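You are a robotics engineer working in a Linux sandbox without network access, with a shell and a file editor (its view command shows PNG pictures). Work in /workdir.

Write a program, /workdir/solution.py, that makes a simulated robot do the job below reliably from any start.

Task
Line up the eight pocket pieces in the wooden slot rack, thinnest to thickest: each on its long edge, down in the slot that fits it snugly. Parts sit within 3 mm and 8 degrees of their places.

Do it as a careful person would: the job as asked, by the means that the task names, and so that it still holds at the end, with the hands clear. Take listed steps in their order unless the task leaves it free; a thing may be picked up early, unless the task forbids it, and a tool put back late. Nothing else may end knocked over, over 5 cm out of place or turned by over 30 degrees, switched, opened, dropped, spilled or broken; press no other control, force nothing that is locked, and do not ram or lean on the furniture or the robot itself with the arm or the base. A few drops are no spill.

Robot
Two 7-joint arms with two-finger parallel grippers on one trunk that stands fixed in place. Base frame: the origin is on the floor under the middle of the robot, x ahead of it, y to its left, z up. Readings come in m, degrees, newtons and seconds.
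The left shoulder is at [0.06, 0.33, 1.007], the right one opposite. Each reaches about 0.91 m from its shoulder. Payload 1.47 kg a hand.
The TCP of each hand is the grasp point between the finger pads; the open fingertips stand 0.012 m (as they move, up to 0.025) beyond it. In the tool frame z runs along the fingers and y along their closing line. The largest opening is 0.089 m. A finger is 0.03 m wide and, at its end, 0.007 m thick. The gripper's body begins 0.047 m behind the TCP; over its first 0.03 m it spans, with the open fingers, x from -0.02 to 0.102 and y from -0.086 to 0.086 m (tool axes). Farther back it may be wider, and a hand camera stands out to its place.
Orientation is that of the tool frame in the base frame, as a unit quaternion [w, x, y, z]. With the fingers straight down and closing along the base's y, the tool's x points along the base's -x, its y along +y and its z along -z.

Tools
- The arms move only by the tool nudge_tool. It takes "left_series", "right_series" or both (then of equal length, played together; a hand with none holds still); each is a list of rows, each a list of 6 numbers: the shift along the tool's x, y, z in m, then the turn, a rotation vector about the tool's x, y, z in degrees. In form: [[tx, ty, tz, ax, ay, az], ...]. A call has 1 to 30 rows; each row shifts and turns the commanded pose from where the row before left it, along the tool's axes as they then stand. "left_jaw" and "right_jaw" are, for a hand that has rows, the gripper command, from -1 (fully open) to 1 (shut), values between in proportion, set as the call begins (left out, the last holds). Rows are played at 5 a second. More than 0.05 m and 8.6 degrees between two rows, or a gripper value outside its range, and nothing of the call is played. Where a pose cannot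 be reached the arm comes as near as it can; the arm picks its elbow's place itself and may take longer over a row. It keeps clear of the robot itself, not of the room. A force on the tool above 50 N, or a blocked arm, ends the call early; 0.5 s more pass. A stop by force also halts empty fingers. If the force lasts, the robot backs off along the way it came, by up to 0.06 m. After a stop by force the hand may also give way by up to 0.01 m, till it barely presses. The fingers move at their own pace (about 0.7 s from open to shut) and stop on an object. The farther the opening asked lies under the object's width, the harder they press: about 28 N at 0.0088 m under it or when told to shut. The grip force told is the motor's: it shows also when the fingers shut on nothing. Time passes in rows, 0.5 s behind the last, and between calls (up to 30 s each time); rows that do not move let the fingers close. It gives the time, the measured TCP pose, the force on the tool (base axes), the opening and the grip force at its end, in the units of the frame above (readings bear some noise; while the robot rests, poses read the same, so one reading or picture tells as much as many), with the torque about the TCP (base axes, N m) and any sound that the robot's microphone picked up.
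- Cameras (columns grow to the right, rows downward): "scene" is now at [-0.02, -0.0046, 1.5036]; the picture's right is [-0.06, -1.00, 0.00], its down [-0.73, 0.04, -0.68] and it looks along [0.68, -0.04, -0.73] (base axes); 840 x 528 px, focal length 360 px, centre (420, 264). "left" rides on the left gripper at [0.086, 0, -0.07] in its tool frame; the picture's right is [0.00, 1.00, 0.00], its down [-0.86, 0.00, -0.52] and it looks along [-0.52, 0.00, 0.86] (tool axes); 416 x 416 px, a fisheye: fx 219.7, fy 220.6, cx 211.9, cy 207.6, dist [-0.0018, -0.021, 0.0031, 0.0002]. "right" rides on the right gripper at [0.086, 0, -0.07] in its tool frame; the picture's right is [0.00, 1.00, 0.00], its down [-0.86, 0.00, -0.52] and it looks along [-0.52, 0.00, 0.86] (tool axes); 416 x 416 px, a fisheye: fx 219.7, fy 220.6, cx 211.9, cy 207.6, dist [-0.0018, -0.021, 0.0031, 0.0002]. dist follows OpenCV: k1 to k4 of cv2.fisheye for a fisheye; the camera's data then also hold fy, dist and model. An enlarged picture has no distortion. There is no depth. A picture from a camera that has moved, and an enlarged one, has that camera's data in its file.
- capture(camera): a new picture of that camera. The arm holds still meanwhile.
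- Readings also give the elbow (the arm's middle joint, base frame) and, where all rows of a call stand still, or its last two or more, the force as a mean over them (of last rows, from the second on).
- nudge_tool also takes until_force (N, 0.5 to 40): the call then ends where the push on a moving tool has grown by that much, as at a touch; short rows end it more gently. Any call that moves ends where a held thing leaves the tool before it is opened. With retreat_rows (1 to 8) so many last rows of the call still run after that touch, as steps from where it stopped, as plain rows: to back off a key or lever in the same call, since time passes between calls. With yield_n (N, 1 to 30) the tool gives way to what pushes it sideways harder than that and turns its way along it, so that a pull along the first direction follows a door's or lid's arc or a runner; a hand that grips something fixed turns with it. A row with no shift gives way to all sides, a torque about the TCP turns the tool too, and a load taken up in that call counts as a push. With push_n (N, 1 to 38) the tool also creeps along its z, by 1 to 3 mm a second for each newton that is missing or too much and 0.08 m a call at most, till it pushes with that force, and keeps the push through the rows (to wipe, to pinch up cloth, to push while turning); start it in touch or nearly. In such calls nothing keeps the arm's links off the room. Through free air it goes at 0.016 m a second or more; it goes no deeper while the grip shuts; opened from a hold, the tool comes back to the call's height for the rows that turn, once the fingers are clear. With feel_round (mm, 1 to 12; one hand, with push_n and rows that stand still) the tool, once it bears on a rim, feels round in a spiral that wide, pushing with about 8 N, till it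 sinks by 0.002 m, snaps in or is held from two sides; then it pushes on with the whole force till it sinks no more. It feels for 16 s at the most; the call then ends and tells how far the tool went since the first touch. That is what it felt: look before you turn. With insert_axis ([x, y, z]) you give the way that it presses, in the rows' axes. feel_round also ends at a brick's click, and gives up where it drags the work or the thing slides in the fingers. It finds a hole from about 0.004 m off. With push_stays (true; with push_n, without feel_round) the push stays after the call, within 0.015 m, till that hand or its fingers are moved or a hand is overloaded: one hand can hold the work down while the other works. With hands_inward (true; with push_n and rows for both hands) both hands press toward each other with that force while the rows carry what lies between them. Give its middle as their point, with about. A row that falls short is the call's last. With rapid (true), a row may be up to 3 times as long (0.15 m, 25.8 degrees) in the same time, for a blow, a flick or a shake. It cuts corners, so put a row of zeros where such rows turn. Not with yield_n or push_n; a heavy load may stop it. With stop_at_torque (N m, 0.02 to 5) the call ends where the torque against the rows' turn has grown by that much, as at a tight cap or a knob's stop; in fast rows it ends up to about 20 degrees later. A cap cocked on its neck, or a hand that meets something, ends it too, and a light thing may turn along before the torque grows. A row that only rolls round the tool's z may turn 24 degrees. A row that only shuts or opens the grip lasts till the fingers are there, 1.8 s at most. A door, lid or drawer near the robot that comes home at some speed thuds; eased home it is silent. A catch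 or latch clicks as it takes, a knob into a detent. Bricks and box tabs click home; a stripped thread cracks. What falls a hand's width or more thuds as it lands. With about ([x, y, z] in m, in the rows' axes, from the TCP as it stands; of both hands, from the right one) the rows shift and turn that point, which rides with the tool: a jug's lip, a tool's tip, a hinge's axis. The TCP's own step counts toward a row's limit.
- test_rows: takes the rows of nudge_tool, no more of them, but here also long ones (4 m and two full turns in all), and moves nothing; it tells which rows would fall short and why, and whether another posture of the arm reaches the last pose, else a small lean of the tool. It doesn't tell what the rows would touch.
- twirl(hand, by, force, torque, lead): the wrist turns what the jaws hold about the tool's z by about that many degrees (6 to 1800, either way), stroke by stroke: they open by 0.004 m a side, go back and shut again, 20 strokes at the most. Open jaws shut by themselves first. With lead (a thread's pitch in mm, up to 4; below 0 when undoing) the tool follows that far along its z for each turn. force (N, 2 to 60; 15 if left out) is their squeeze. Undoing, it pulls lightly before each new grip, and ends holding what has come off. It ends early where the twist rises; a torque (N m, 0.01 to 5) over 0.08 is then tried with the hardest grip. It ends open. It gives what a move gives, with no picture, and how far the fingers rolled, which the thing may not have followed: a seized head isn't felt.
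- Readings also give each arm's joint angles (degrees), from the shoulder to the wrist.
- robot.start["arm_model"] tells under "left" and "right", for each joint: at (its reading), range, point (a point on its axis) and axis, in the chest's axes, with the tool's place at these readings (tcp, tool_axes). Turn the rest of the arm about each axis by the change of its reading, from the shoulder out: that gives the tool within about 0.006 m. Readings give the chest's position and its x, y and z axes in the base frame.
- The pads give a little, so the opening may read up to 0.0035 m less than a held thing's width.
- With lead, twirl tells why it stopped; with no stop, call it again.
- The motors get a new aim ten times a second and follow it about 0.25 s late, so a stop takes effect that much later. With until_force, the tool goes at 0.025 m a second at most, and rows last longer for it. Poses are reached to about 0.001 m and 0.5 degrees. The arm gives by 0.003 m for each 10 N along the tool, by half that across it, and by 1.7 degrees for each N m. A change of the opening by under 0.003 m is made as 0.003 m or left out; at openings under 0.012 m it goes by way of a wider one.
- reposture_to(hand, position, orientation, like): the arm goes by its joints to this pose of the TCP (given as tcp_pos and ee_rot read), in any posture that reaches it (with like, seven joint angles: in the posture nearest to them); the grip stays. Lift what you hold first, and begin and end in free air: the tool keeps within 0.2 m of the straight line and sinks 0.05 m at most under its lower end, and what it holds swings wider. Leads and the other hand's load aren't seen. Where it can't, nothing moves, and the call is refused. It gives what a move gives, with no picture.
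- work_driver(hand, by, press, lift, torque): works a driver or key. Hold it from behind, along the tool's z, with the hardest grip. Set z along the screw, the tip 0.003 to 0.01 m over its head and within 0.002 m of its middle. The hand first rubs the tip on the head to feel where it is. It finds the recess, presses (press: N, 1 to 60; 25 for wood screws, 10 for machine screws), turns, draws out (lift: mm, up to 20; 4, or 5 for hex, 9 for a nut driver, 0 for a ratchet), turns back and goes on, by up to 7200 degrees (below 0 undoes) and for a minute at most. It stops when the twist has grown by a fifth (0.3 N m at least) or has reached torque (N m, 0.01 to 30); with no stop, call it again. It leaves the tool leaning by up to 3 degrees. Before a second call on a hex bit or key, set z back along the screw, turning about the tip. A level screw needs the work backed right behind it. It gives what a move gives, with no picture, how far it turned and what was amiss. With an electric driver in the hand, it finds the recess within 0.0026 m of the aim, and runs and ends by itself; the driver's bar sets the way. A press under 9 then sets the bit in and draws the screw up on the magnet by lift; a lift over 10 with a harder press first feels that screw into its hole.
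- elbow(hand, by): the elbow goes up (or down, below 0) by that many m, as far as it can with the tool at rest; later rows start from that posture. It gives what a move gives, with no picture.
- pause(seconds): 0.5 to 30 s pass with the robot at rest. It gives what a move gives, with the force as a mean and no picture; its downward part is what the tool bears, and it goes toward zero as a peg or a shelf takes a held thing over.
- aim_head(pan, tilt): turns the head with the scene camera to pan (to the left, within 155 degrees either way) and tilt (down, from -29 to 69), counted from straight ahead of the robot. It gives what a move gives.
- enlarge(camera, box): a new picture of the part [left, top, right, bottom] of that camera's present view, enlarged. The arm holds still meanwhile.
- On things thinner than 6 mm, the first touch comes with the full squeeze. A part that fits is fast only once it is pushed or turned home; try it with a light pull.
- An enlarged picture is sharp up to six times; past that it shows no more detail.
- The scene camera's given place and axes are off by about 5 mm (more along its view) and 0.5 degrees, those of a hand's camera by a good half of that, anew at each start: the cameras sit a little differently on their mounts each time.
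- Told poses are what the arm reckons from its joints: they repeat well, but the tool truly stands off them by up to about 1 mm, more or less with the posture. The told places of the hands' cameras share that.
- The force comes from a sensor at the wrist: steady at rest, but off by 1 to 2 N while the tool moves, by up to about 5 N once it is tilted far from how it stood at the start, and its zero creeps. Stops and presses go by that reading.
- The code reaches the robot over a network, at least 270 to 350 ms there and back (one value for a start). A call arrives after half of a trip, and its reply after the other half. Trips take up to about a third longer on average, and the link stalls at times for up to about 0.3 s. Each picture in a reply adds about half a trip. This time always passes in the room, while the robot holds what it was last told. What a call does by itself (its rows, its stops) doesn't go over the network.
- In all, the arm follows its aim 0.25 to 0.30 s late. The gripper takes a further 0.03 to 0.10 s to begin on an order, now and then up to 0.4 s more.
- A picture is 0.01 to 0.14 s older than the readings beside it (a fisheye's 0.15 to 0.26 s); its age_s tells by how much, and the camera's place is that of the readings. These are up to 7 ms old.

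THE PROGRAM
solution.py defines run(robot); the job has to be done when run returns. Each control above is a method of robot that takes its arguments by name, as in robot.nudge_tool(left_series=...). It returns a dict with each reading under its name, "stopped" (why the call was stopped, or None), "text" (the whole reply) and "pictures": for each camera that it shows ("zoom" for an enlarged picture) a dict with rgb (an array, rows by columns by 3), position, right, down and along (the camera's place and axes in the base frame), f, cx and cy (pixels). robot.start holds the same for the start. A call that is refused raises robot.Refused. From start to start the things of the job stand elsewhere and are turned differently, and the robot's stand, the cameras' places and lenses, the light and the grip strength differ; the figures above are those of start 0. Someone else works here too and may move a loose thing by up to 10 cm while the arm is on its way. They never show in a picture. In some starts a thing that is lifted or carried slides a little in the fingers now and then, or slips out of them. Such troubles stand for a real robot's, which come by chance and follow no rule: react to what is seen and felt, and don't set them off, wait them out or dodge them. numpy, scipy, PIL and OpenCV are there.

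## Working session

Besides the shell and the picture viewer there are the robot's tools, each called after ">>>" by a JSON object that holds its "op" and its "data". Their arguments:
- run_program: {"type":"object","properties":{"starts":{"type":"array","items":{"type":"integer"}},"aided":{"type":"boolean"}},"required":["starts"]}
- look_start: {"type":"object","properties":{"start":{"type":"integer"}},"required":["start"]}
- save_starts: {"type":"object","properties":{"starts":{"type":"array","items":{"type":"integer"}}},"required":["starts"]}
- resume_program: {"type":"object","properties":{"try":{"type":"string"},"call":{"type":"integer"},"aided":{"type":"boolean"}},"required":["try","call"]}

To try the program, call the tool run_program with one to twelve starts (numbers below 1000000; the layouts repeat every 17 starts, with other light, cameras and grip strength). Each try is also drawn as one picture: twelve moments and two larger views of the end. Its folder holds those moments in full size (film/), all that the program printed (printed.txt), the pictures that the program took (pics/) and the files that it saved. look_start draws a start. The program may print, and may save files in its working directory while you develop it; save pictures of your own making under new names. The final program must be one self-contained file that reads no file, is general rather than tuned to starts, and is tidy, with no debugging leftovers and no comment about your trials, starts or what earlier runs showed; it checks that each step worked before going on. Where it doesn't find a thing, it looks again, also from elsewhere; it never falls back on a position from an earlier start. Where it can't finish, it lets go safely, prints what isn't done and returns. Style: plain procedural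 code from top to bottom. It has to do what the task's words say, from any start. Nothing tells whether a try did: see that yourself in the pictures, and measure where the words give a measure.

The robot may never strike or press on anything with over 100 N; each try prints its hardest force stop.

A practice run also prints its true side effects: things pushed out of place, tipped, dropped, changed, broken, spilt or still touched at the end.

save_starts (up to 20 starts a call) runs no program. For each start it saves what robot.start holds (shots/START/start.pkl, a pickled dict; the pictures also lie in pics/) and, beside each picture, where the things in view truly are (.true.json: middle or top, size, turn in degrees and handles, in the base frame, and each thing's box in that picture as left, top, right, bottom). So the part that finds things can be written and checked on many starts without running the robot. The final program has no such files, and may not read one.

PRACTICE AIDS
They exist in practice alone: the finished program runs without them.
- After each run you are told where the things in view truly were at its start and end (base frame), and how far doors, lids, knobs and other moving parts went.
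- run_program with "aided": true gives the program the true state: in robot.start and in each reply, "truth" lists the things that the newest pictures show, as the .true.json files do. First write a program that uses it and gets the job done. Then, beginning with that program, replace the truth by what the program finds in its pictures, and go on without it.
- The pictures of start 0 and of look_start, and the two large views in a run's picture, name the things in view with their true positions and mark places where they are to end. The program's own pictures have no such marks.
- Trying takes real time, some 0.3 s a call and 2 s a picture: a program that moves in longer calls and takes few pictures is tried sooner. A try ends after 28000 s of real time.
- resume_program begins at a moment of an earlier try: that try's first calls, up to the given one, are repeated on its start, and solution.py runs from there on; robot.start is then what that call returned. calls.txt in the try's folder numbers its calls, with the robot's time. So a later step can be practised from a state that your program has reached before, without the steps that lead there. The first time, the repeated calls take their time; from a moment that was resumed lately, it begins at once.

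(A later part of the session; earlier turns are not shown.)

View /workdir/pics/all0.png

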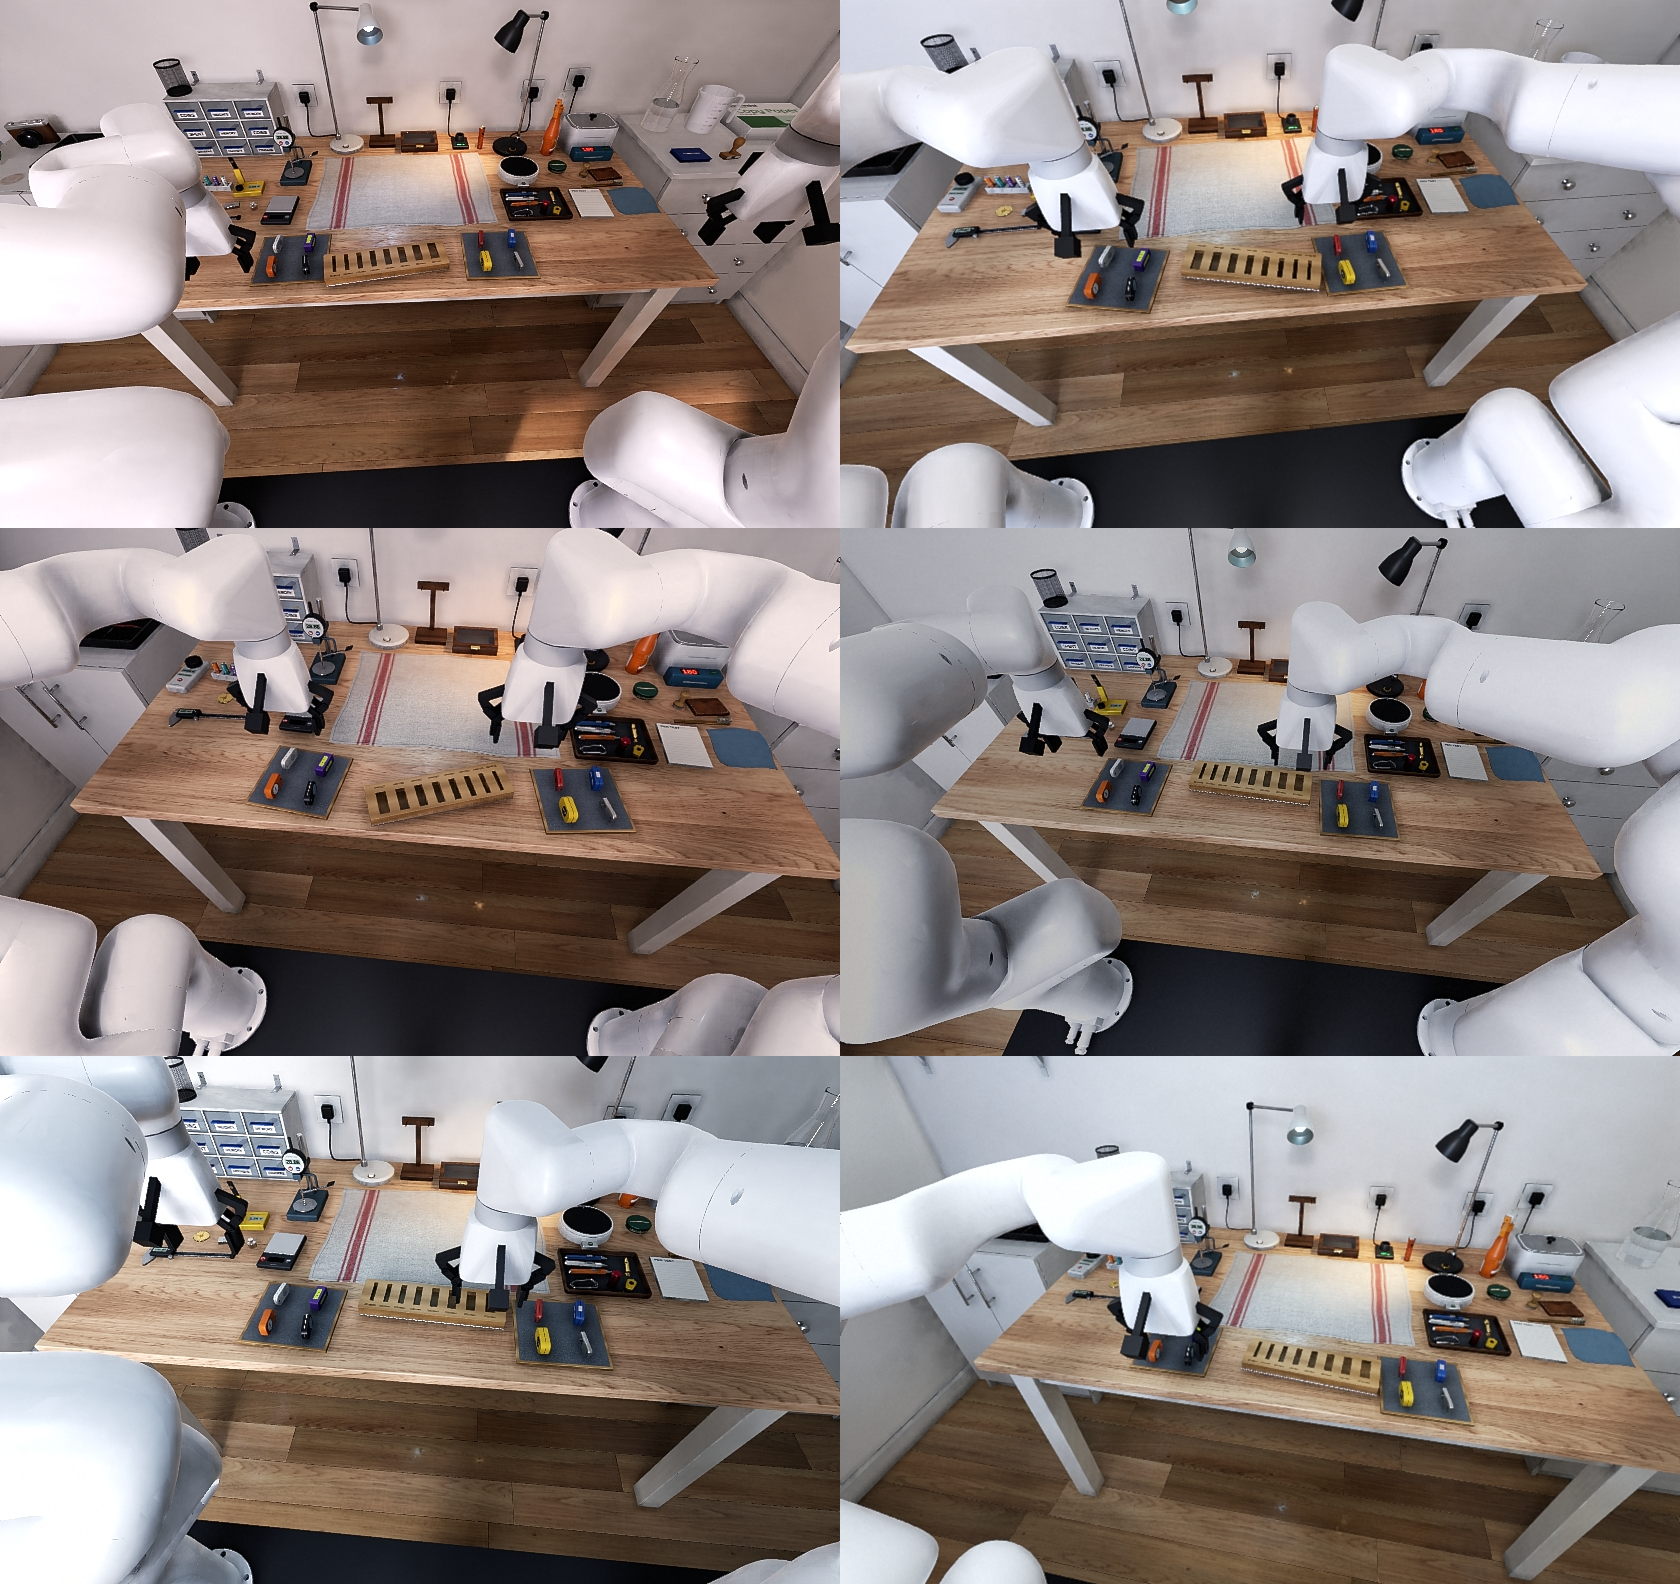

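View /workdir/pics/all1.png

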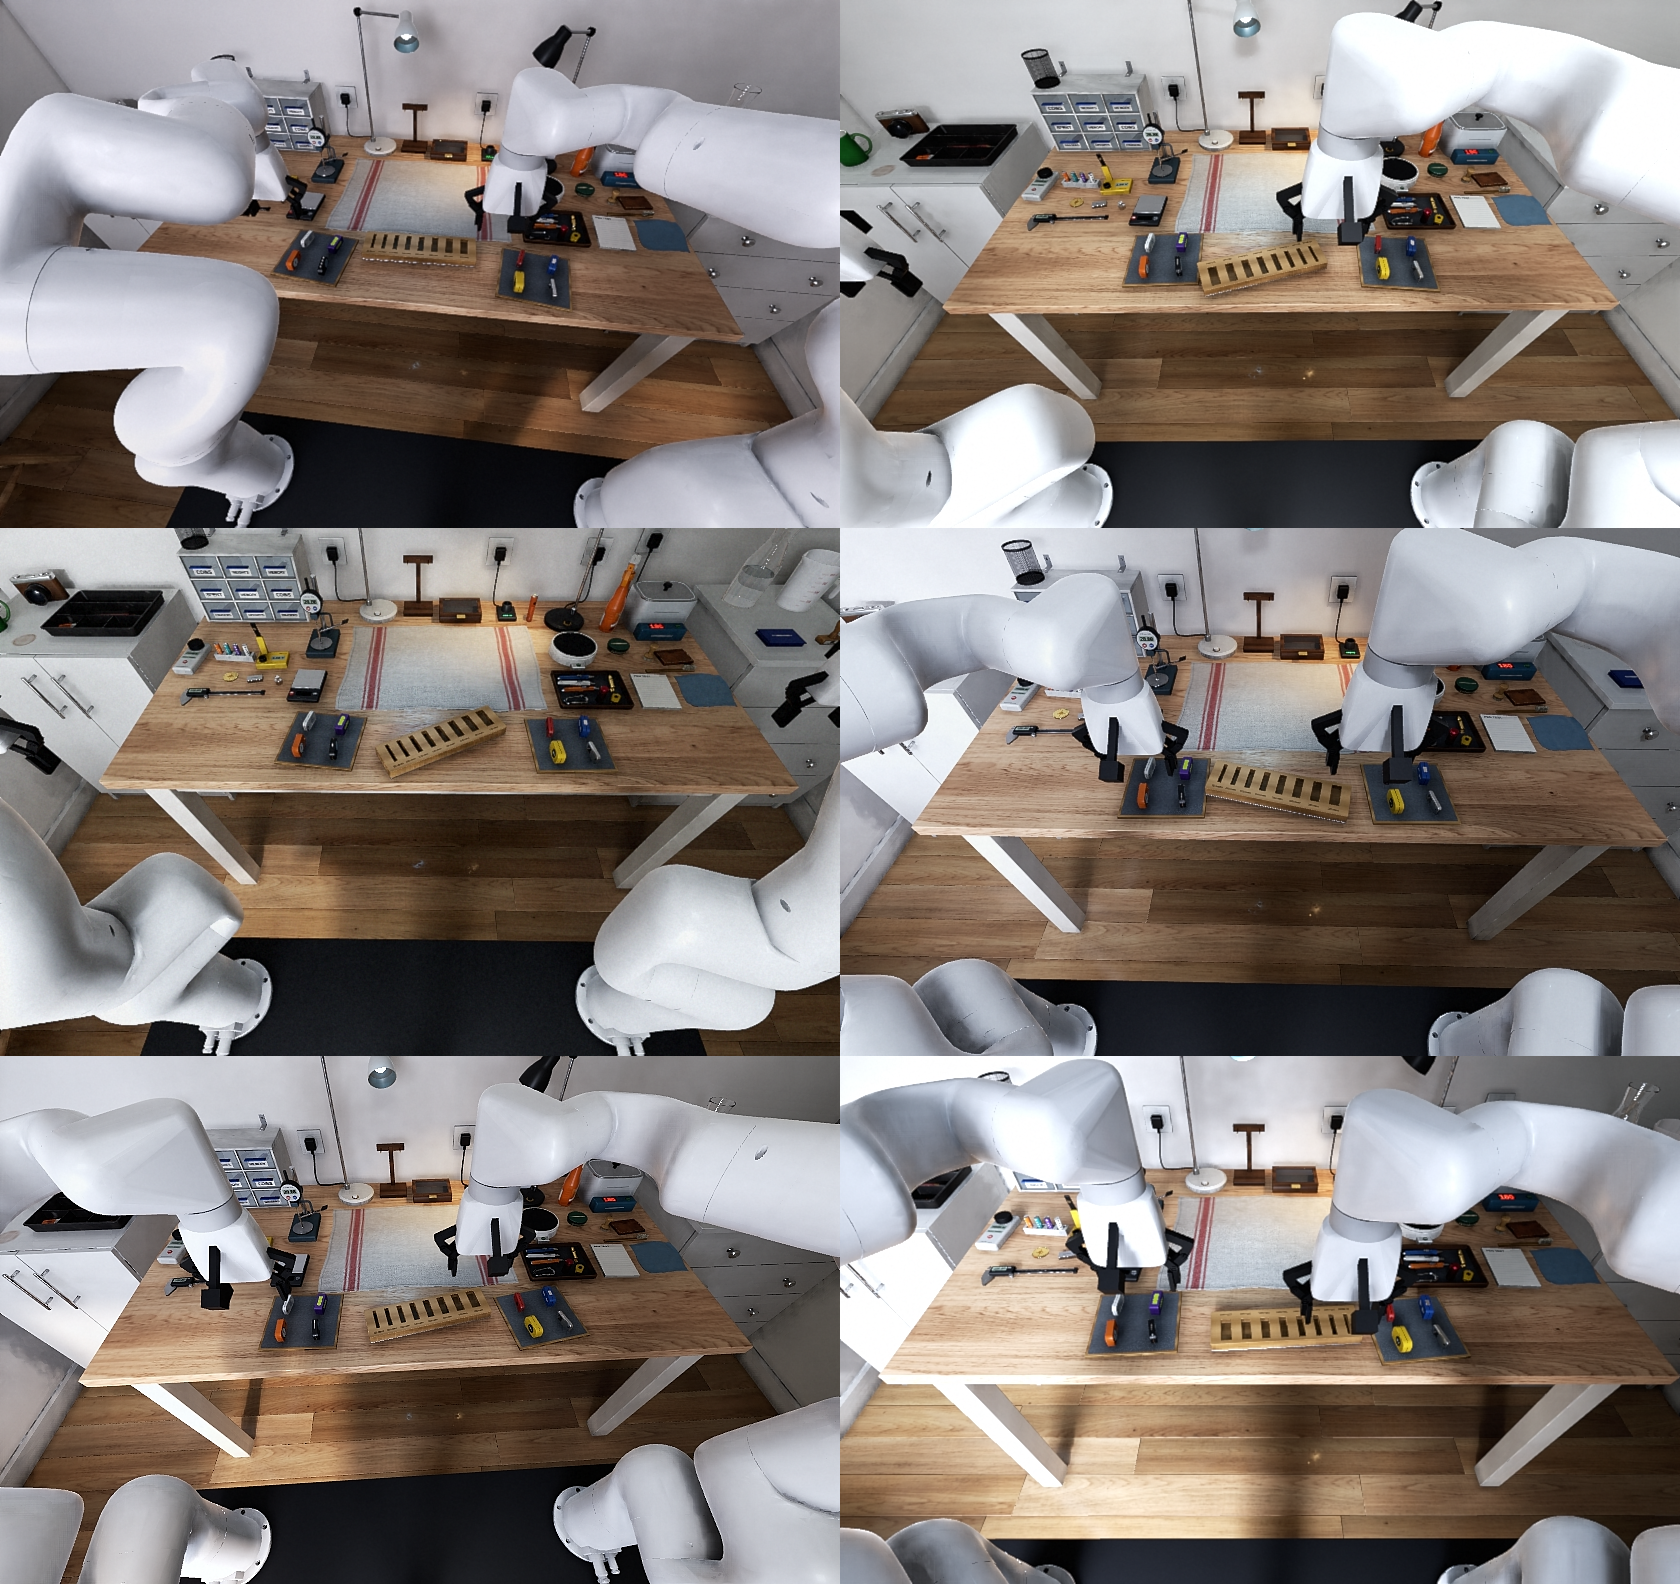

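View /workdir/pics/all2.png

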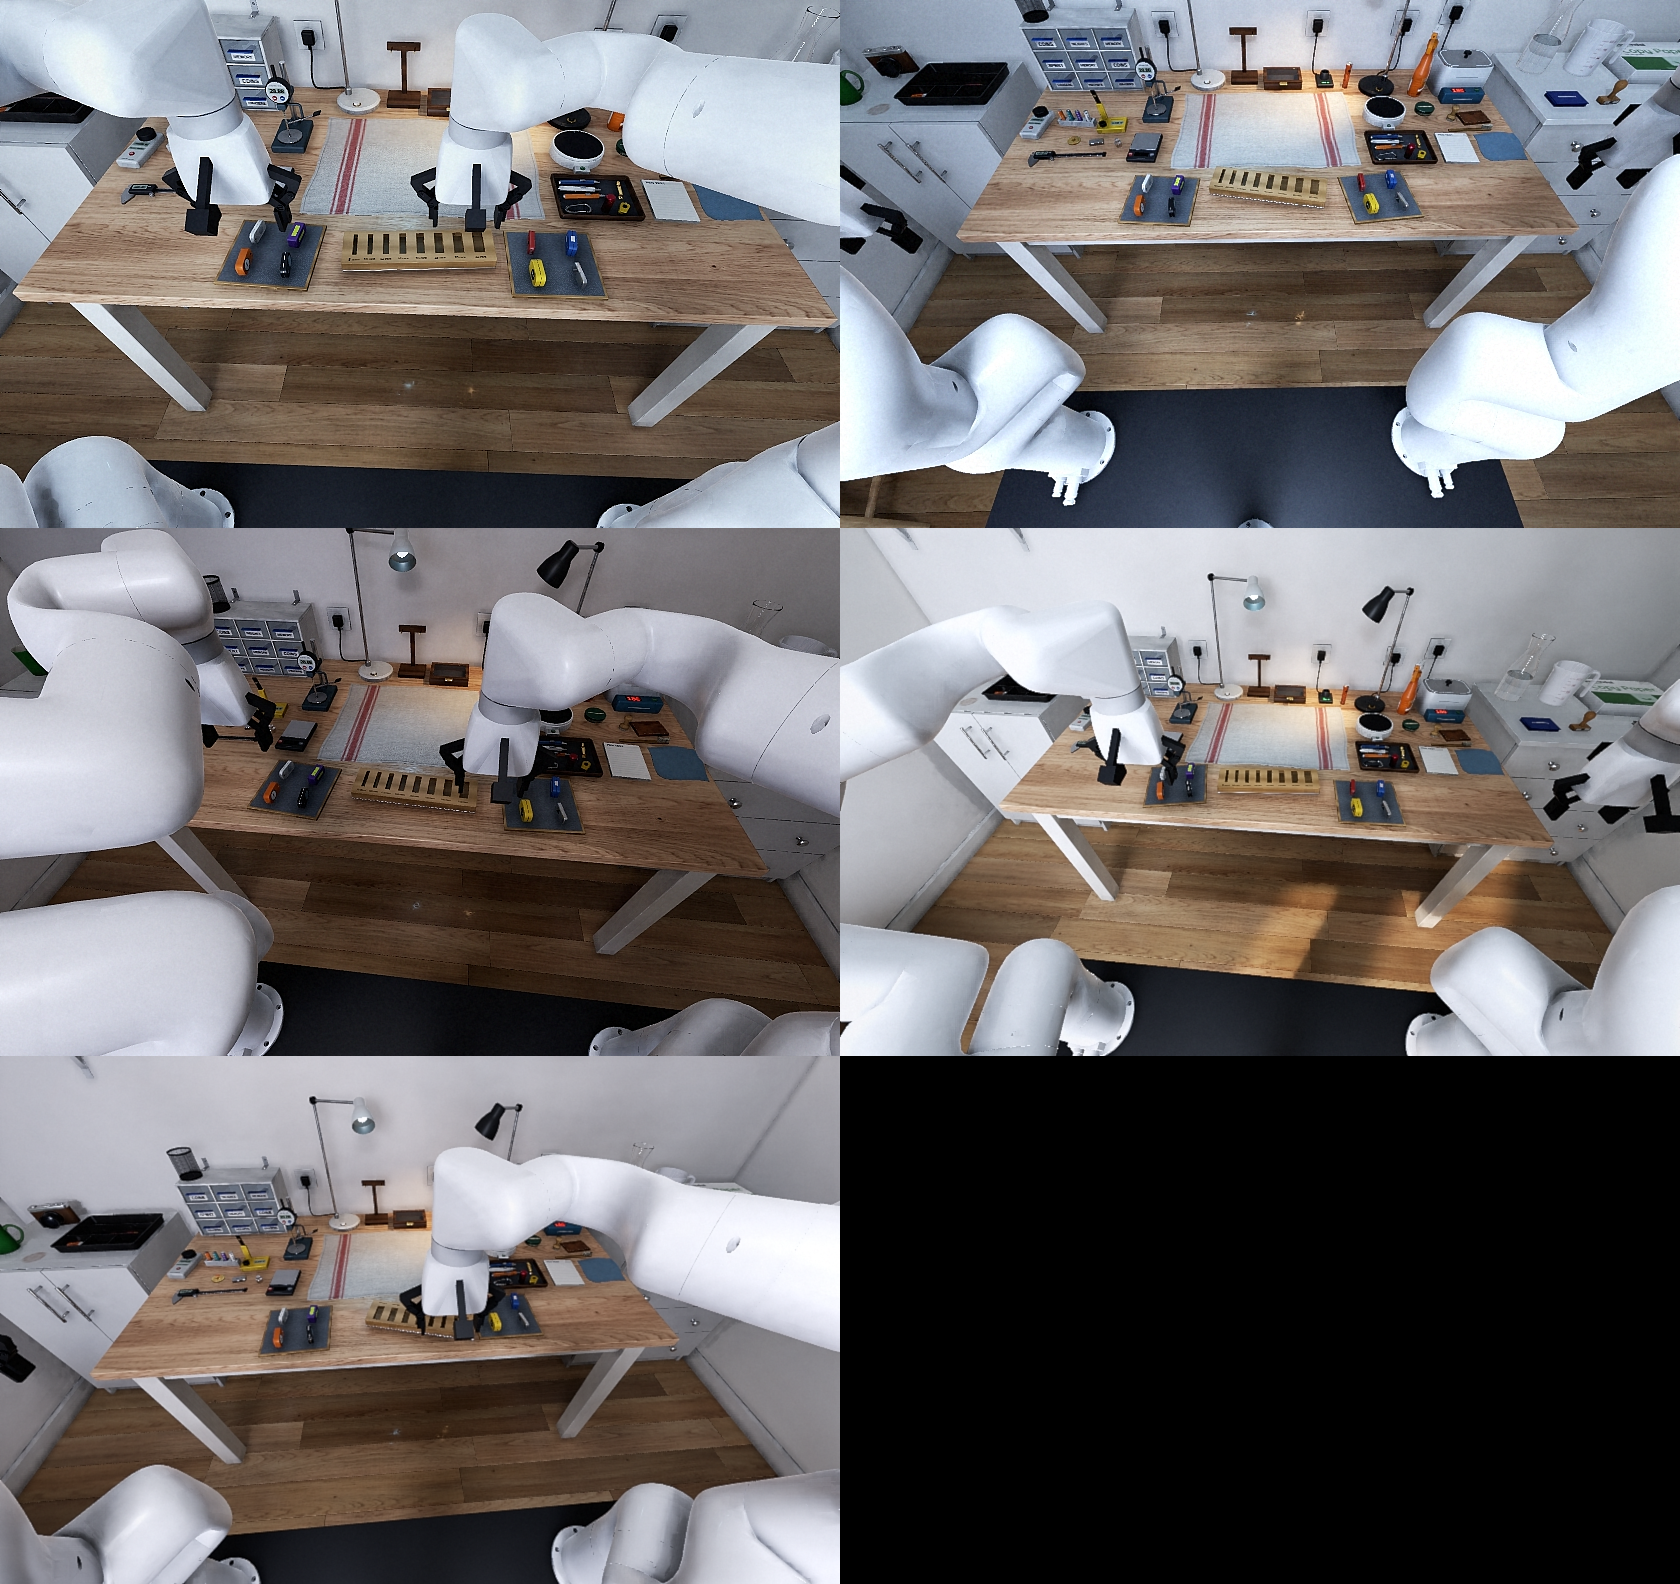

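```bash
cd /workdir; cat > solution.py <<'E'
import numpy as np, pickle
from scipy.spatial.transform import Rotation as Rot

def pose(st, hand):
    q = st[hand + "_ee_rot"]
    return np.array(st[hand + "_tcp_pos"], float), Rot.from_quat([q[1], q[2], q[3], q[0]]).as_matrix()

def down(yaw, pitch=0.0):
    return (Rot.from_euler("z", yaw, degrees=True) * Rot.from_euler("y", pitch, degrees=True)).as_matrix() @ np.diag([-1.0, 1.0, -1.0])

def rows_to(p0, R0, p1, R1, step=0.04, turn=8.0):
    rv = Rot.from_matrix(R0.T @ R1).as_rotvec()
    n = int(max(1, np.ceil(np.linalg.norm(p1 - p0) / step), np.ceil(np.degrees(np.linalg.norm(rv)) / turn)))
    rows, R = [], R0
    for i in range(n):
        rows.append([*(R.T @ (p1 - p0) / n), *np.degrees(rv / n)])
        R = R @ Rot.from_rotvec(rv / n).as_matrix()
    return [[float(v) for v in r] for r in rows]

def run(robot):
    st = robot.start
    print(st["truth"])
    T = {t["name"]: t for t in st["truth"]} if isinstance(st["truth"], list) else {t["name"]: t for t in st["truth"]["things"]}
    def go(hand, p, R, **k):
        nonlocal st
        rows = rows_to(*pose(st, hand), np.array(p), R)
        st = robot.nudge_tool(**{hand + "_series": rows}, **k)
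        print(st["text"]); print(list(st["pictures"]), [k for k in st])
        print("target", p)
    rk = np.array(T["slot rack"]["centre"])
    z = robot.enlarge(camera="scene", box=[310, 215, 470, 305])
    print(z["text"]); print({k: (v if k != "rgb" else v.shape) for k, v in z["pictures"]["zoom"].items()})
    go("right", [rk[0] - 0.02, rk[1] - 0.08, 0.90], down(9))
    z = robot.capture(camera="right"); print(z["text"])
    z = robot.enlarge(camera="right", box=[60, 60, 360, 360])
    print(z["text"]); print({k: (v if k != "rgb" else v.shape) for k, v in z["pictures"]["zoom"].items()})
    z = robot.enlarge(camera="right", box=[150, 130, 270, 250])
    print({k: (v if k != "rgb" else v.shape) for k, v in z["pictures"]["zoom"].items()})
    go("right", [rk[0] + 0.04, rk[1] - 0.07, 0.85], down(9))
    z = robot.enlarge(camera="right", box=[60, 20, 360, 320])
    go("right", [0.72, -0.26, 0.88], down(0))
    z = robot.enlarge(camera="right", box=[60, 20, 360, 320])
    go("left", [0.74, 0.32, 0.88], down(0))
    z = robot.enlarge(camera="left", box=[60, 20, 360, 320])
    go("left", [0.70, 0.13, 0.85], down(9))
    z = robot.enlarge(camera="left", box=[60, 20, 360, 320])
E
```

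```text
(no output)
```

>>> {"op": "run_program", "data": {"starts": [0], "aided": true}}

```text
start 0: the program ran to its end; ended at 17 s after 13 calls; force stops 0; side effects: none; picture: runs/003_start0/film.png
truly, at the start (base frame, m): slot rack middle [0.663, 0.053, 0.778], turned -81.0 degrees; bottle opener middle [0.646, -0.308, 0.781], turned -83.0 degrees; key finder middle [0.749, 0.365, 0.783], turned -94.0 degrees; keyring light middle [0.738, -0.221, 0.781], turned 81.0 degrees; pocket loupe middle [0.661, 0.272, 0.783], turned -78.0 degrees; pocket compass middle [0.659, 0.362, 0.784], turned 96.0 degrees; pill case middle [0.736, -0.311, 0.782], turned -100.0 degrees; pocket tape measure middle [0.648, -0.218, 0.785], turned -88.0 degrees; pocket level middle [0.751, 0.275, 0.781], turned -92.0 degrees; line-up parts board middle [0.705, 0.319, 0.764], turned -88.0 degrees
truly, at the end (base frame, m): slot rack middle [0.663, 0.053, 0.778], turned -81.0 degrees; bottle opener middle [0.646, -0.308, 0.781], turned -83.0 degrees; key finder middle [0.749, 0.365, 0.783], turned -94.0 degrees; keyring light middle [0.738, -0.221, 0.781], turned 81.0 degrees; pocket loupe middle [0.661, 0.272, 0.783], turned -78.0 degrees; pocket compass middle [0.659, 0.362, 0.784], turned 96.0 degrees; pill case middle [0.736, -0.311, 0.782], turned -100.0 degrees; pocket tape measure middle [0.648, -0.218, 0.785], turned -88.0 degrees; pocket level middle [0.751, 0.275, 0.781], turned -92.0 degrees; line-up parts board middle [0.692, -0.265, 0.764], turned -91.0 degrees; line-up parts board middle [0.705, 0.319, 0.764], turned -88.0 degrees; steel carabiner middle [0.869, -0.379, 0.767], turned -82.0 degrees; capsule cap middle [0.87,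 -0.447, 0.802], turned -90.0 degrees; pill capsule middle [0.87, -0.447, 0.782], turned -90.0 degrees; orange slider pen middle [0.913, -0.402, 0.769], turned -86.0 degrees; white slider pen middle [0.94, -0.396, 0.769], turned -92.0 degrees
truly, parts that move: carabiner gate turns from 0 (shut) to 32 (open) degrees: -0 at the start, -0 to -0 on the way, -0 at the end; tare key slides from 0 (shut) to 2 (open) mm: -0 at the start, -0 to -0 on the way, -0 at the end; orange pen thumb slider slides from 0 (shut) to 8 (open) mm: 0 at the start, 0 to 0 on the way, 0 at the end
 80.9, 163.0]
left_elbow: [0.3199, 0.249, 1.1279]
right_tcp_pos: [0.7199, -0.2606, 0.8801]
right_ee_rot: [0.001, -0.003, 1.0, 0.002]
right_contact_force: [-0.2, 0.2, 0.2]
right_moment: [-0.03, -0.03, 0.0]
right_finger_gap: 0.0887
right_grip_force: 0.0
right_joint angles: [-138.0, -80.5, 83.7, 63.4, 84.4, 99.7, 157.4]
right_elbow: [0.309, -0.176, 1.0611]
left joints allow a turn about the tool's z of: [350.0, -10.0]
chest position: [0.0, 0.0, 1.007]
chest axes: [[1.0, 0.0, 0.0], [0.0, 1.0, 0.0], [0.0, 0.0, 1.0]]
head pan, tilt: [-3.2, 47.0]
[] ['stopped', 'text', 'clock', 'left_tcp_pos', 'left_ee_rot', 'left_contact_force', 'left_moment', 'left_finger_gap', 'left_grip_force', 'left_joint angles', 'left_elbow', 'right_tcp_pos', 'right_ee_rot', 'right_contact_force', 'right_moment', 'right_finger_gap', 'right_grip_force', 'right_joint angles', 'right_elbow', "left joints allow a turn about the tool's z of", 'chest position', 'chest axes', 'head pan, tilt', 'truth', 'pictures']
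target [0.74, 0.32, 0.88]
clock: 16.1
left_tcp_pos: [0.704, 0.1496, 0.8529]
left_ee_rot: [0.0, -0.069, 0.998, 0.001]
left_contact_force: [0.0, 0.3, 0.3]
left_moment: [-0.03, 0.0, -0.01]
left_finger_gap: 0.0887
left_grip_force: 0.1
left_joint angles: [-129.2, -86.0, 79.9, 62.9, 90.9, 100.8, 175.6]
left_elbow: [0.284, 0.1362, 1.037]
left hand out of reach, approached as far as the arm can: row 5 (row 5: joint 7 at its end (1 is at the shoulder); short by 0.021 m and 1.0 degrees)
right_tcp_pos: [0.7197, -0.2608, 0.8803]
right_ee_rot: [0.001, -0.003, 1.0, 0.002]
right_contact_force: [-0.1, 0.2, 0.1]
right_moment: [-0.02, -0.02, 0.0]
right_finger_gap: 0.0887
right_grip_force: 0.0
right_joint angles: [-137.9, -80.5, 83.7, 63.4, 84.4, 99.8, 157.4]
right_elbow: [0.309, -0.176, 1.0611]
left joints allow a turn about the tool's z of: [350.0, 0.0]
chest position: [0.0, 0.0, 1.007]
chest axes: [[1.0, -0.0001, 0.0], [0.0001, 1.0, 0.0], [0.0, 0.0, 1.0]]
head pan, tilt: [-3.2, 47.0]
[] ['stopped', 'text', 'clock', 'left_tcp_pos', 'left_ee_rot', 'left_contact_force', 'left_moment', 'left_finger_gap', 'left_grip_force', 'left_joint angles', 'left_elbow', 'left hand out of reach, approached as far as the arm can', 'right_tcp_pos', 'right_ee_rot', 'right_contact_force', 'right_moment', 'right_finger_gap', 'right_grip_force', 'right_joint angles', 'right_elbow', "left joints allow a turn about the tool's z of", 'chest position', 'chest axes', 'head pan, tilt', 'truth', 'pictures']
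target [0.7, 0.13, 0.85]
```

```bash
cd /workdir; ls -R runs/003_start0; cat runs/003_start0/calls.txt | cut -c1-200; grep -v "^right_\|^left_\|^chest\|^head" runs/003_start0/printed.txt | cut -c1-700 | head -60; grep "tcp_pos:\|ee_rot:\|joint angles:\|target" runs/003_start0/printed.txt
```

```text
runs/003_start0:
calls.txt
film
film.png
pics
printed.txt
solution.py

runs/003_start0/film:
00_0s.png
01_0s.png
02_5s.png
03_5s.png
04_5s.png
05_10s.png
06_10s.png
07_16s.png
08_16s.png
09_16s.png
10_17s.png
11_17s.png

runs/003_start0/pics:
000_left.json
000_left.png
000_right.json
000_right.png
000_scene.json
000_scene.png
001_zoom.json
001_zoom.png
003_right.json
003_right.png
005_zoom.json
005_zoom.png
006_zoom.json
006_zoom.png
008_zoom.json
008_zoom.png
011_zoom.json
011_zoom.png
013_zoom.json
013_zoom.png
016_zoom.json
016_zoom.png
1 0.2 s enlarge
2 4.8 s nudge_tool
3 5.0 s capture
4 5.5 s enlarge
5 5.9 s enlarge
6 7.6 s nudge_tool
7 7.9 s enlarge
8 10.4 s nudge_tool
9 10.7 s enlarge
10 13.5 s nudge_tool
11 13.7 s enlarge
12 16.1 s nudge_tool
13 16.4 s enlarge
[{'name': 'slot rack', 'centre': [0.663, 0.053, 0.778], 'size': [0.335, 0.096, 0.03], 'yaw': -81.0, 'tilt': 1, 'foot_top_z': [0.76, 0.796]}, {'name': 'bottle opener', 'centre': [0.646, -0.308, 0.781], 'size': [0.008, 0.058, 0.026], 'yaw': -83.0, 'tilt': 0, 'foot_top_z': [0.768, 0.794]}, {'name': 'key finder', 'centre': [0.749, 0.365, 0.783], 'size': [0.01, 0.058, 0.03], 'yaw': -94.0, 'tilt': 0, 'foot_top_z': [0.768, 0.798]}, {'name': 'keyring light', 'centre': [0.738, -0.221, 0.781], 'size': [0.012, 0.058, 0.027], 'yaw': 81.0, 'tilt': 0, 'foot_top_z': [0.768, 0.795]}, {'name': 'pocket loupe', 'centre': [0.661, 0.272, 0.783], 'size': [0.014, 0.058, 0.03], 'yaw': -78.0, 'tilt': 0, 'foot_top_z'
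5.25 times; it has an f, cx and cy of its own
{'position': array([-0.02  , -0.0046,  1.5036]), 'right': array([-0.056 , -0.9984,  0.    ]), 'down': array([-0.7298,  0.0409, -0.6825]), 'along': array([ 0.6814, -0.0382, -0.7309]), 'f': 1887.7, 'cx': 577.5, 'cy': 285.0, 'age_s': 0.045, 'rgb': (528, 840, 3)}
clock: 4.8
right joints allow a turn about the tool's z of: [0.0, -360.0]
[] ['stopped', 'text', 'clock', 'left_tcp_pos', 'left_ee_rot', 'left_contact_force', 'left_moment', 'left_finger_gap', 'left_grip_force', 'left_joint angles', 'left_elbow', 'right_tcp_pos', 'right_ee_rot', 'right_contact_force', 'right_moment', 'right_finger_gap', 'right_grip_force', 'right_joint angles', 'right_elbow', "right joints allow a turn about the tool's z of", 'chest position', 'chest axes', 'head pan, tilt', 'truth', 'pictures']
target [np.float64(0.643), np.float64(-0.027000000000000003), 0.9]
taken
0.88 times; it has an f, cx and cy of its own
{'position': array([ 0.5584, -0.0409,  0.9691]), 'right': array([-0.16  ,  0.9871, -0.0023]), 'down': array([0.8435, 0.1379, 0.5193]), 'along': array([ 0.513 ,  0.0811, -0.8546]), 'f': 194.2, 'cx': 212.1, 'cy': 202.4, 'age_s': 0.189, 'rgb': (416, 416, 3)}
{'position': array([ 0.5584, -0.041 ,  0.9692]), 'right': array([-0.1598,  0.9871, -0.0023]), 'down': array([0.8434, 0.1377, 0.5194]), 'along': array([ 0.5131,  0.0811, -0.8545]), 'f': 709.8, 'cx': 214.9, 'cy': 271.1, 'age_s': 0.178, 'rgb': (416, 416, 3)}
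clock: 7.6
right hand out of reach, approached as far as the arm can: row 2 (row 2: joint 7 at its end (1 is at the shoulder); short by 0.026 m and 0.0 degrees)
right joints allow a turn about the tool's z of: [0.0, -350.0]
[] ['stopped', 'text', 'clock', 'left_tcp_pos', 'left_ee_rot', 'left_contact_force', 'left_moment', 'left_finger_gap', 'left_grip_force', 'left_joint angles', 'left_elbow', 'right_tcp_pos', 'right_ee_rot', 'right_contact_force', 'right_moment', 'right_finger_gap', 'right_grip_force', 'right_joint angles', 'right_elbow', 'right hand out of reach, approached as far as the arm can', "right joints allow a turn about the tool's z of", 'chest position', 'chest axes', 'head pan, tilt', 'truth', 'pictures']
target [np.float64(0.7030000000000001), np.float64(-0.017000000000000008), 0.85]
clock: 10.4
right joints allow a turn about the tool's z of: [10.0, -330.0]
[] ['stopped', 'text', 'clock', 'left_tcp_pos', 'left_ee_rot', 'left_contact_force', 'left_moment', 'left_finger_gap', 'left_grip_force', 'left_joint angles', 'left_elbow', 'right_tcp_pos', 'right_ee_rot', 'right_contact_force', 'right_moment', 'right_finger_gap', 'right_grip_force', 'right_joint angles', 'right_elbow', "right joints allow a turn about the tool's z of", 'chest position', 'chest axes', 'head pan, tilt', 'truth', 'pictures']
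target [0.72, -0.26, 0.88]
clock: 13.5
left joints allow a turn about the tool's z of: [350.0, -10.0]
[] ['stopped', 'text', 'clock', 'left_tcp_pos', 'left_ee_rot', 'left_contact_force', 'left_moment', 'left_finger_gap', 'left_grip_force', 'left_joint angles', 'left_elbow', 'right_tcp_pos', 'right_ee_rot', 'right_contact_force', 'right_moment', 'right_finger_gap', 'right_grip_force', 'right_joint angles', 'right_elbow', "left joints allow a turn about the tool's z of", 'chest position', 'chest axes', 'head pan, tilt', 'truth', 'pictures']
target [0.74, 0.32, 0.88]
clock: 16.1
left hand out of reach, approached as far as the arm can: row 5 (row 5: joint 7 at its end (1 is at the shoulder); short by 0.021 m and 1.0 degrees)
left joints allow a turn about the tool's z of: [350.0, 0.0]
[] ['stopped', 'text', 'clock', 'left_tcp_pos', 'left_ee_rot', 'left_contact_force', 'left_moment', 'left_finger_gap', 'left_grip_force', 'left_joint angles', 'left_elbow', 'left hand out of reach, approached as far as the arm can', 'right_tcp_pos', 'right_ee_rot', 'right_contact_force', 'right_moment', 'right_finger_gap', 'right_grip_force', 'right_joint angles', 'right_elbow', "left joints allow a turn about the tool's z of", 'chest position', 'chest axes', 'head pan, tilt', 'truth', 'pictures']
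target [0.7, 0.13, 0.85]
left_tcp_pos: [0.4464, 0.3387, 1.0193]
left_ee_rot: [0.001, 0.0, 1.0, 0.0]
left_joint angles: [-67.8, -33.8, 53.4, 124.9, 27.2, 78.3, 154.4]
right_tcp_pos: [0.6442, -0.0275, 0.8996]
right_ee_rot: [0.0, -0.079, 0.997, -0.003]
right_joint angles: [-118.5, -60.0, 113.2, 65.3, 52.9, 84.1, 175.4]
target [np.float64(0.643), np.float64(-0.027000000000000003), 0.9]
left_tcp_pos: [0.4464, 0.3389, 1.0193]
left_ee_rot: [0.0, 0.0, 1.0, 0.0]
left_joint angles: [-67.8, -33.8, 53.4, 124.8, 27.1, 78.3, 154.4]
right_tcp_pos: [0.6821, -0.0187, 0.8665]
right_ee_rot: [-0.001, -0.08, 0.997, 0.002]
right_joint angles: [-127.5, -81.6, 85.1, 46.9, 87.3, 99.4, 175.9]
target [np.float64(0.7030000000000001), np.float64(-0.017000000000000008), 0.85]
left_tcp_pos: [0.4463, 0.3388, 1.0193]
left_ee_rot: [0.0, 0.0, 1.0, 0.0]
left_joint angles: [-67.8, -33.8, 53.3, 124.9, 27.1, 78.3, 154.4]
right_tcp_pos: [0.72, -0.261, 0.8801]
right_ee_rot: [0.001, -0.003, 1.0, 0.002]
right_joint angles: [-138.1, -80.5, 83.8, 63.3, 84.5, 99.8, 157.4]
target [0.72, -0.26, 0.88]
left_tcp_pos: [0.7396, 0.3205, 0.8812]
left_ee_rot: [0.0, -0.001, 1.0, 0.0]
left_joint angles: [-153.7, -59.7, 126.4, 57.4, 44.7, 80.9, 163.0]
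right_tcp_pos: [0.7199, -0.2606, 0.8801]
right_ee_rot: [0.001, -0.003, 1.0, 0.002]
right_joint angles: [-138.0, -80.5, 83.7, 63.4, 84.4, 99.7, 157.4]
target [0.74, 0.32, 0.88]
left_tcp_pos: [0.704, 0.1496, 0.8529]
left_ee_rot: [0.0, -0.069, 0.998, 0.001]
left_joint angles: [-129.2, -86.0, 79.9, 62.9, 90.9, 100.8, 175.6]
right_tcp_pos: [0.7197, -0.2608, 0.8803]
right_ee_rot: [0.001, -0.003, 1.0, 0.002]
right_joint angles: [-137.9, -80.5, 83.7, 63.4, 84.4, 99.8, 157.4]
target [0.7, 0.13, 0.85]
```

```bash
cd /workdir; python3 -c "
from PIL import Image
d='runs/003_start0/pics/'
W=Image.new('RGB',(1872,1248))
for i,n in enumerate(['003_right','006_zoom','008_zoom','011_zoom','013_zoom','016_zoom']):
    W.paste(Image.open(d+n+'.png').resize((624,624),Image.LANCZOS),((i%3)*624,(i//3)*624))
W.save('pics/m.png')
"; cat runs/003_start0/pics/0{05,06,08}_zoom.json
```

```text
{"position": [0.5584, -0.0409, 0.9691], "right": [-0.16, 0.9871, -0.0023], "down": [0.8435, 0.1379, 0.5193], "along": [0.513, 0.0811, -0.8546], "f": 194.2, "cx": 212.1, "cy": 202.4, "age_s": 0.189}{"position": [0.5584, -0.041, 0.9692], "right": [-0.1598, 0.9871, -0.0023], "down": [0.8434, 0.1377, 0.5194], "along": [0.5131, 0.0811, -0.8545], "f": 709.8, "cx": 214.9, "cy": 271.1, "age_s": 0.178}{"position": [0.5976, -0.033, 0.9362], "right": [-0.1597, 0.9872, 0.0032], "down": [0.8462, 0.1352, 0.5154], "along": [0.5083, 0.085, -0.8569], "f": 121.7, "cx": 260.8, "cy": 260.8, "age_s": 0.173}
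```

View /workdir/runs/003_start0/pics/001_zoom.png

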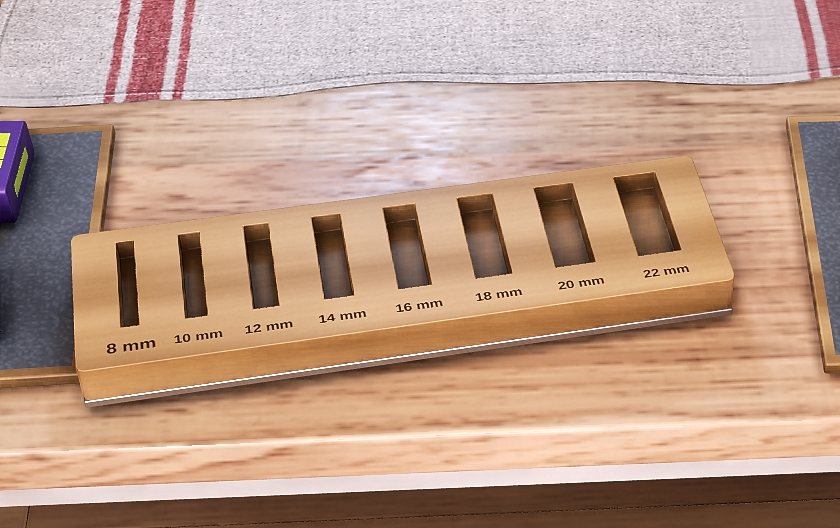

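View /workdir/pics/m.png

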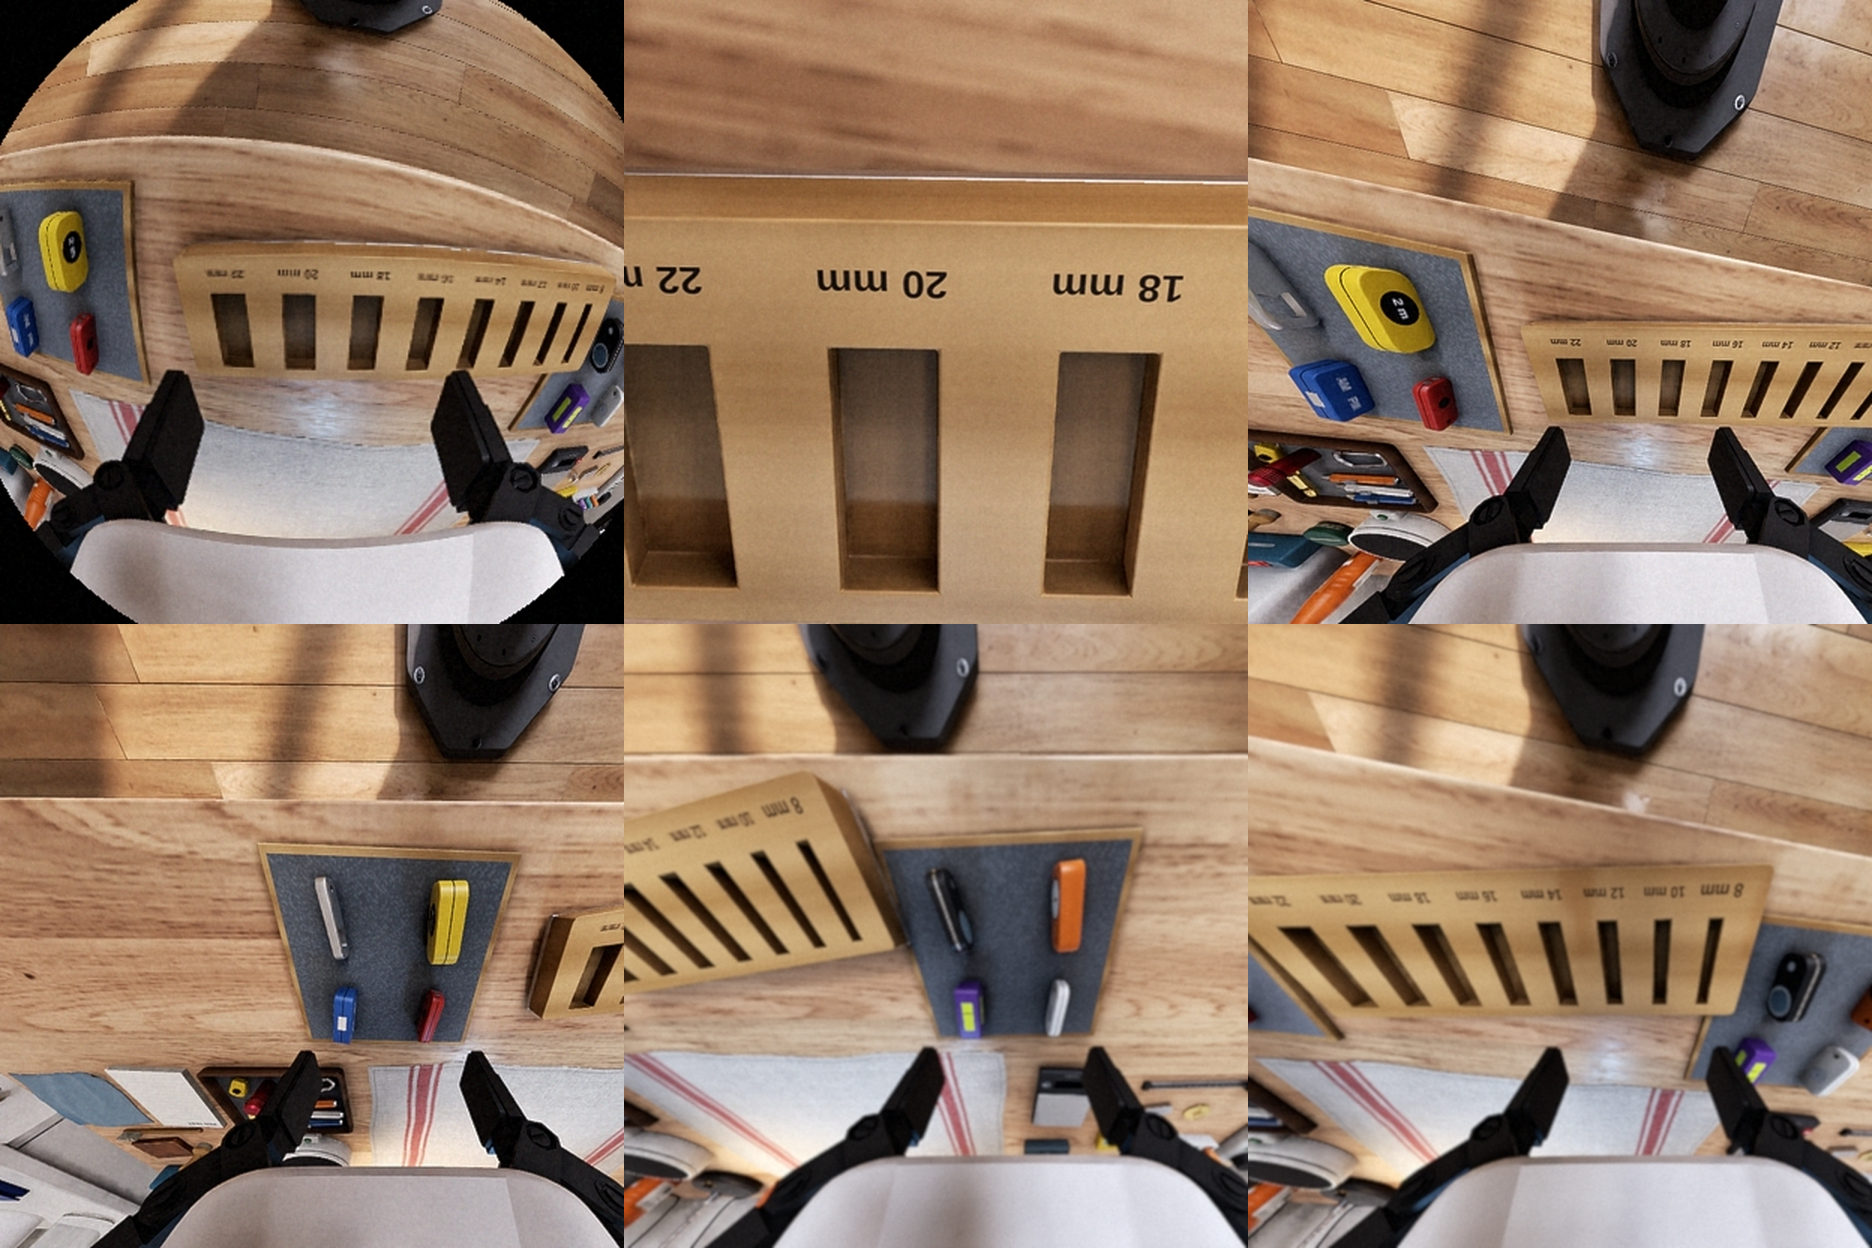

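```bash
cd /workdir; cat > util.py <<'E'
import numpy as np, json, cv2
from PIL import Image
def load(path):
    p=json.load(open(path+'.json')); p={k:(np.array(v) if isinstance(v,list) else v) for k,v in p.items()}
    p['rgb']=np.array(Image.open(path+'.png').convert('RGB')); return p
def project(p,X):
    X=np.asarray(X,float); d=X-p['position']
    x,y,z=d@p['right'],d@p['down'],d@p['along']
    if p.get('model')=='fisheye':
        r=np.hypot(x,y)+1e-12; t=np.arctan2(r,z); k=p['dist']
        td=t*(1+k[0]*t**2+k[1]*t**4+k[2]*t**6+k[3]*t**8)
        return np.stack([p['cx']+p['f']*td*x/r,p['cy']+p['fy']*td*y/r],-1)
    return np.stack([p['cx']+p['f']*x/z,p['cy']+p['f']*y/z],-1)
def rect(p,o,u,v,us,vs):
    U,V=np.meshgrid(us,vs)
    X=o+U[...,None]*u+V[...,None]*v
    px=project(p,X).astype(np.float32)-0.5
    return cv2.remap(p['rgb'],px[...,0],px[...,1],cv2.INTER_CUBIC)
E
python3 - <<'E'
import sys; sys.path.insert(0,'/workdir')
from util import *
d='/workdir/runs/003_start0/pics/'
a=np.radians(-81); u=np.array([np.cos(a),np.sin(a),-0.006/0.335]); v=np.array([np.sin(a),-np.cos(a),0])
o=np.array([0.663,0.053,0.793])
us=np.arange(-0.18,0.18,0.0002); vs=np.arange(-0.06,0.06,0.0002)
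ims=[rect(load(d+n),o,u,v,us,vs) for n in ['001_zoom','006_zoom']]
Image.fromarray(np.vstack(ims)).save('/workdir/pics/m.png')
for im in ims:
    g=cv2.GaussianBlur(im[...,0].astype(float),(0,0),1)
    pr=g[200:330].mean(0); gr=np.gradient(pr)
    e=[(round(us[i]*1000,1),round(gr[i])) for i in range(3,len(gr)-3) if abs(gr[i])>5 and abs(gr[i])==np.abs(gr[i-3:i+4]).max()]
    print([ (float(a),b) for a,b in e])
    i=np.argmin(abs(us-0.090)); pr=g[:,i-20:i+20].mean(1); gr=np.gradient(pr)
    print([(float(round(vs[i]*1000,1)),round(gr[i])) for i in range(3,len(gr)-3) if abs(gr[i])>2 and abs(gr[i])==np.abs(gr[i-3:i+4]).max()])
E
```

```text
[(-163.4, 38), (-140.6, -40), (-139.2, -6), (-131.2, 43), (-108.4, -34), (-97.2, 38), (-74.2, -31), (-61.0, 39), (-38.2, -37), (-22.8, 29), (0.0, -32), (15.4, -8), (16.2, 7), (17.4, 33), (40.0, -30), (57.2, -8), (58.0, 5), (59.6, 31), (82.2, -29), (100.8, -8), (103.8, 36), (126.6, -28), (146.2, -8), (150.0, 30), (172.4, -10)]
[(-56.4, 2), (-52.6, 2), (-51.6, -6), (-41.6, -23), (-30.0, 2), (-29.0, -3), (-25.4, 2), (19.4, 29), (29.8, -11), (31.2, -8), (35.0, 17), (44.4, 11), (45.4, -15)]
[(14.0, 10), (15.4, 10), (36.0, -28), (39.0, 7), (55.2, 24), (77.8, -27), (99.2, 22), (121.8, -23), (140.4, -10)]
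[(-46.8, 54), (-37.2, -18), (-28.2, 5), (-27.2, -6), (-24.2, 2), (-12.8, 3), (22.8, 34), (34.8, -26), (38.6, 17), (48.6, -10), (56.4, -22), (57.6, -4)]
```

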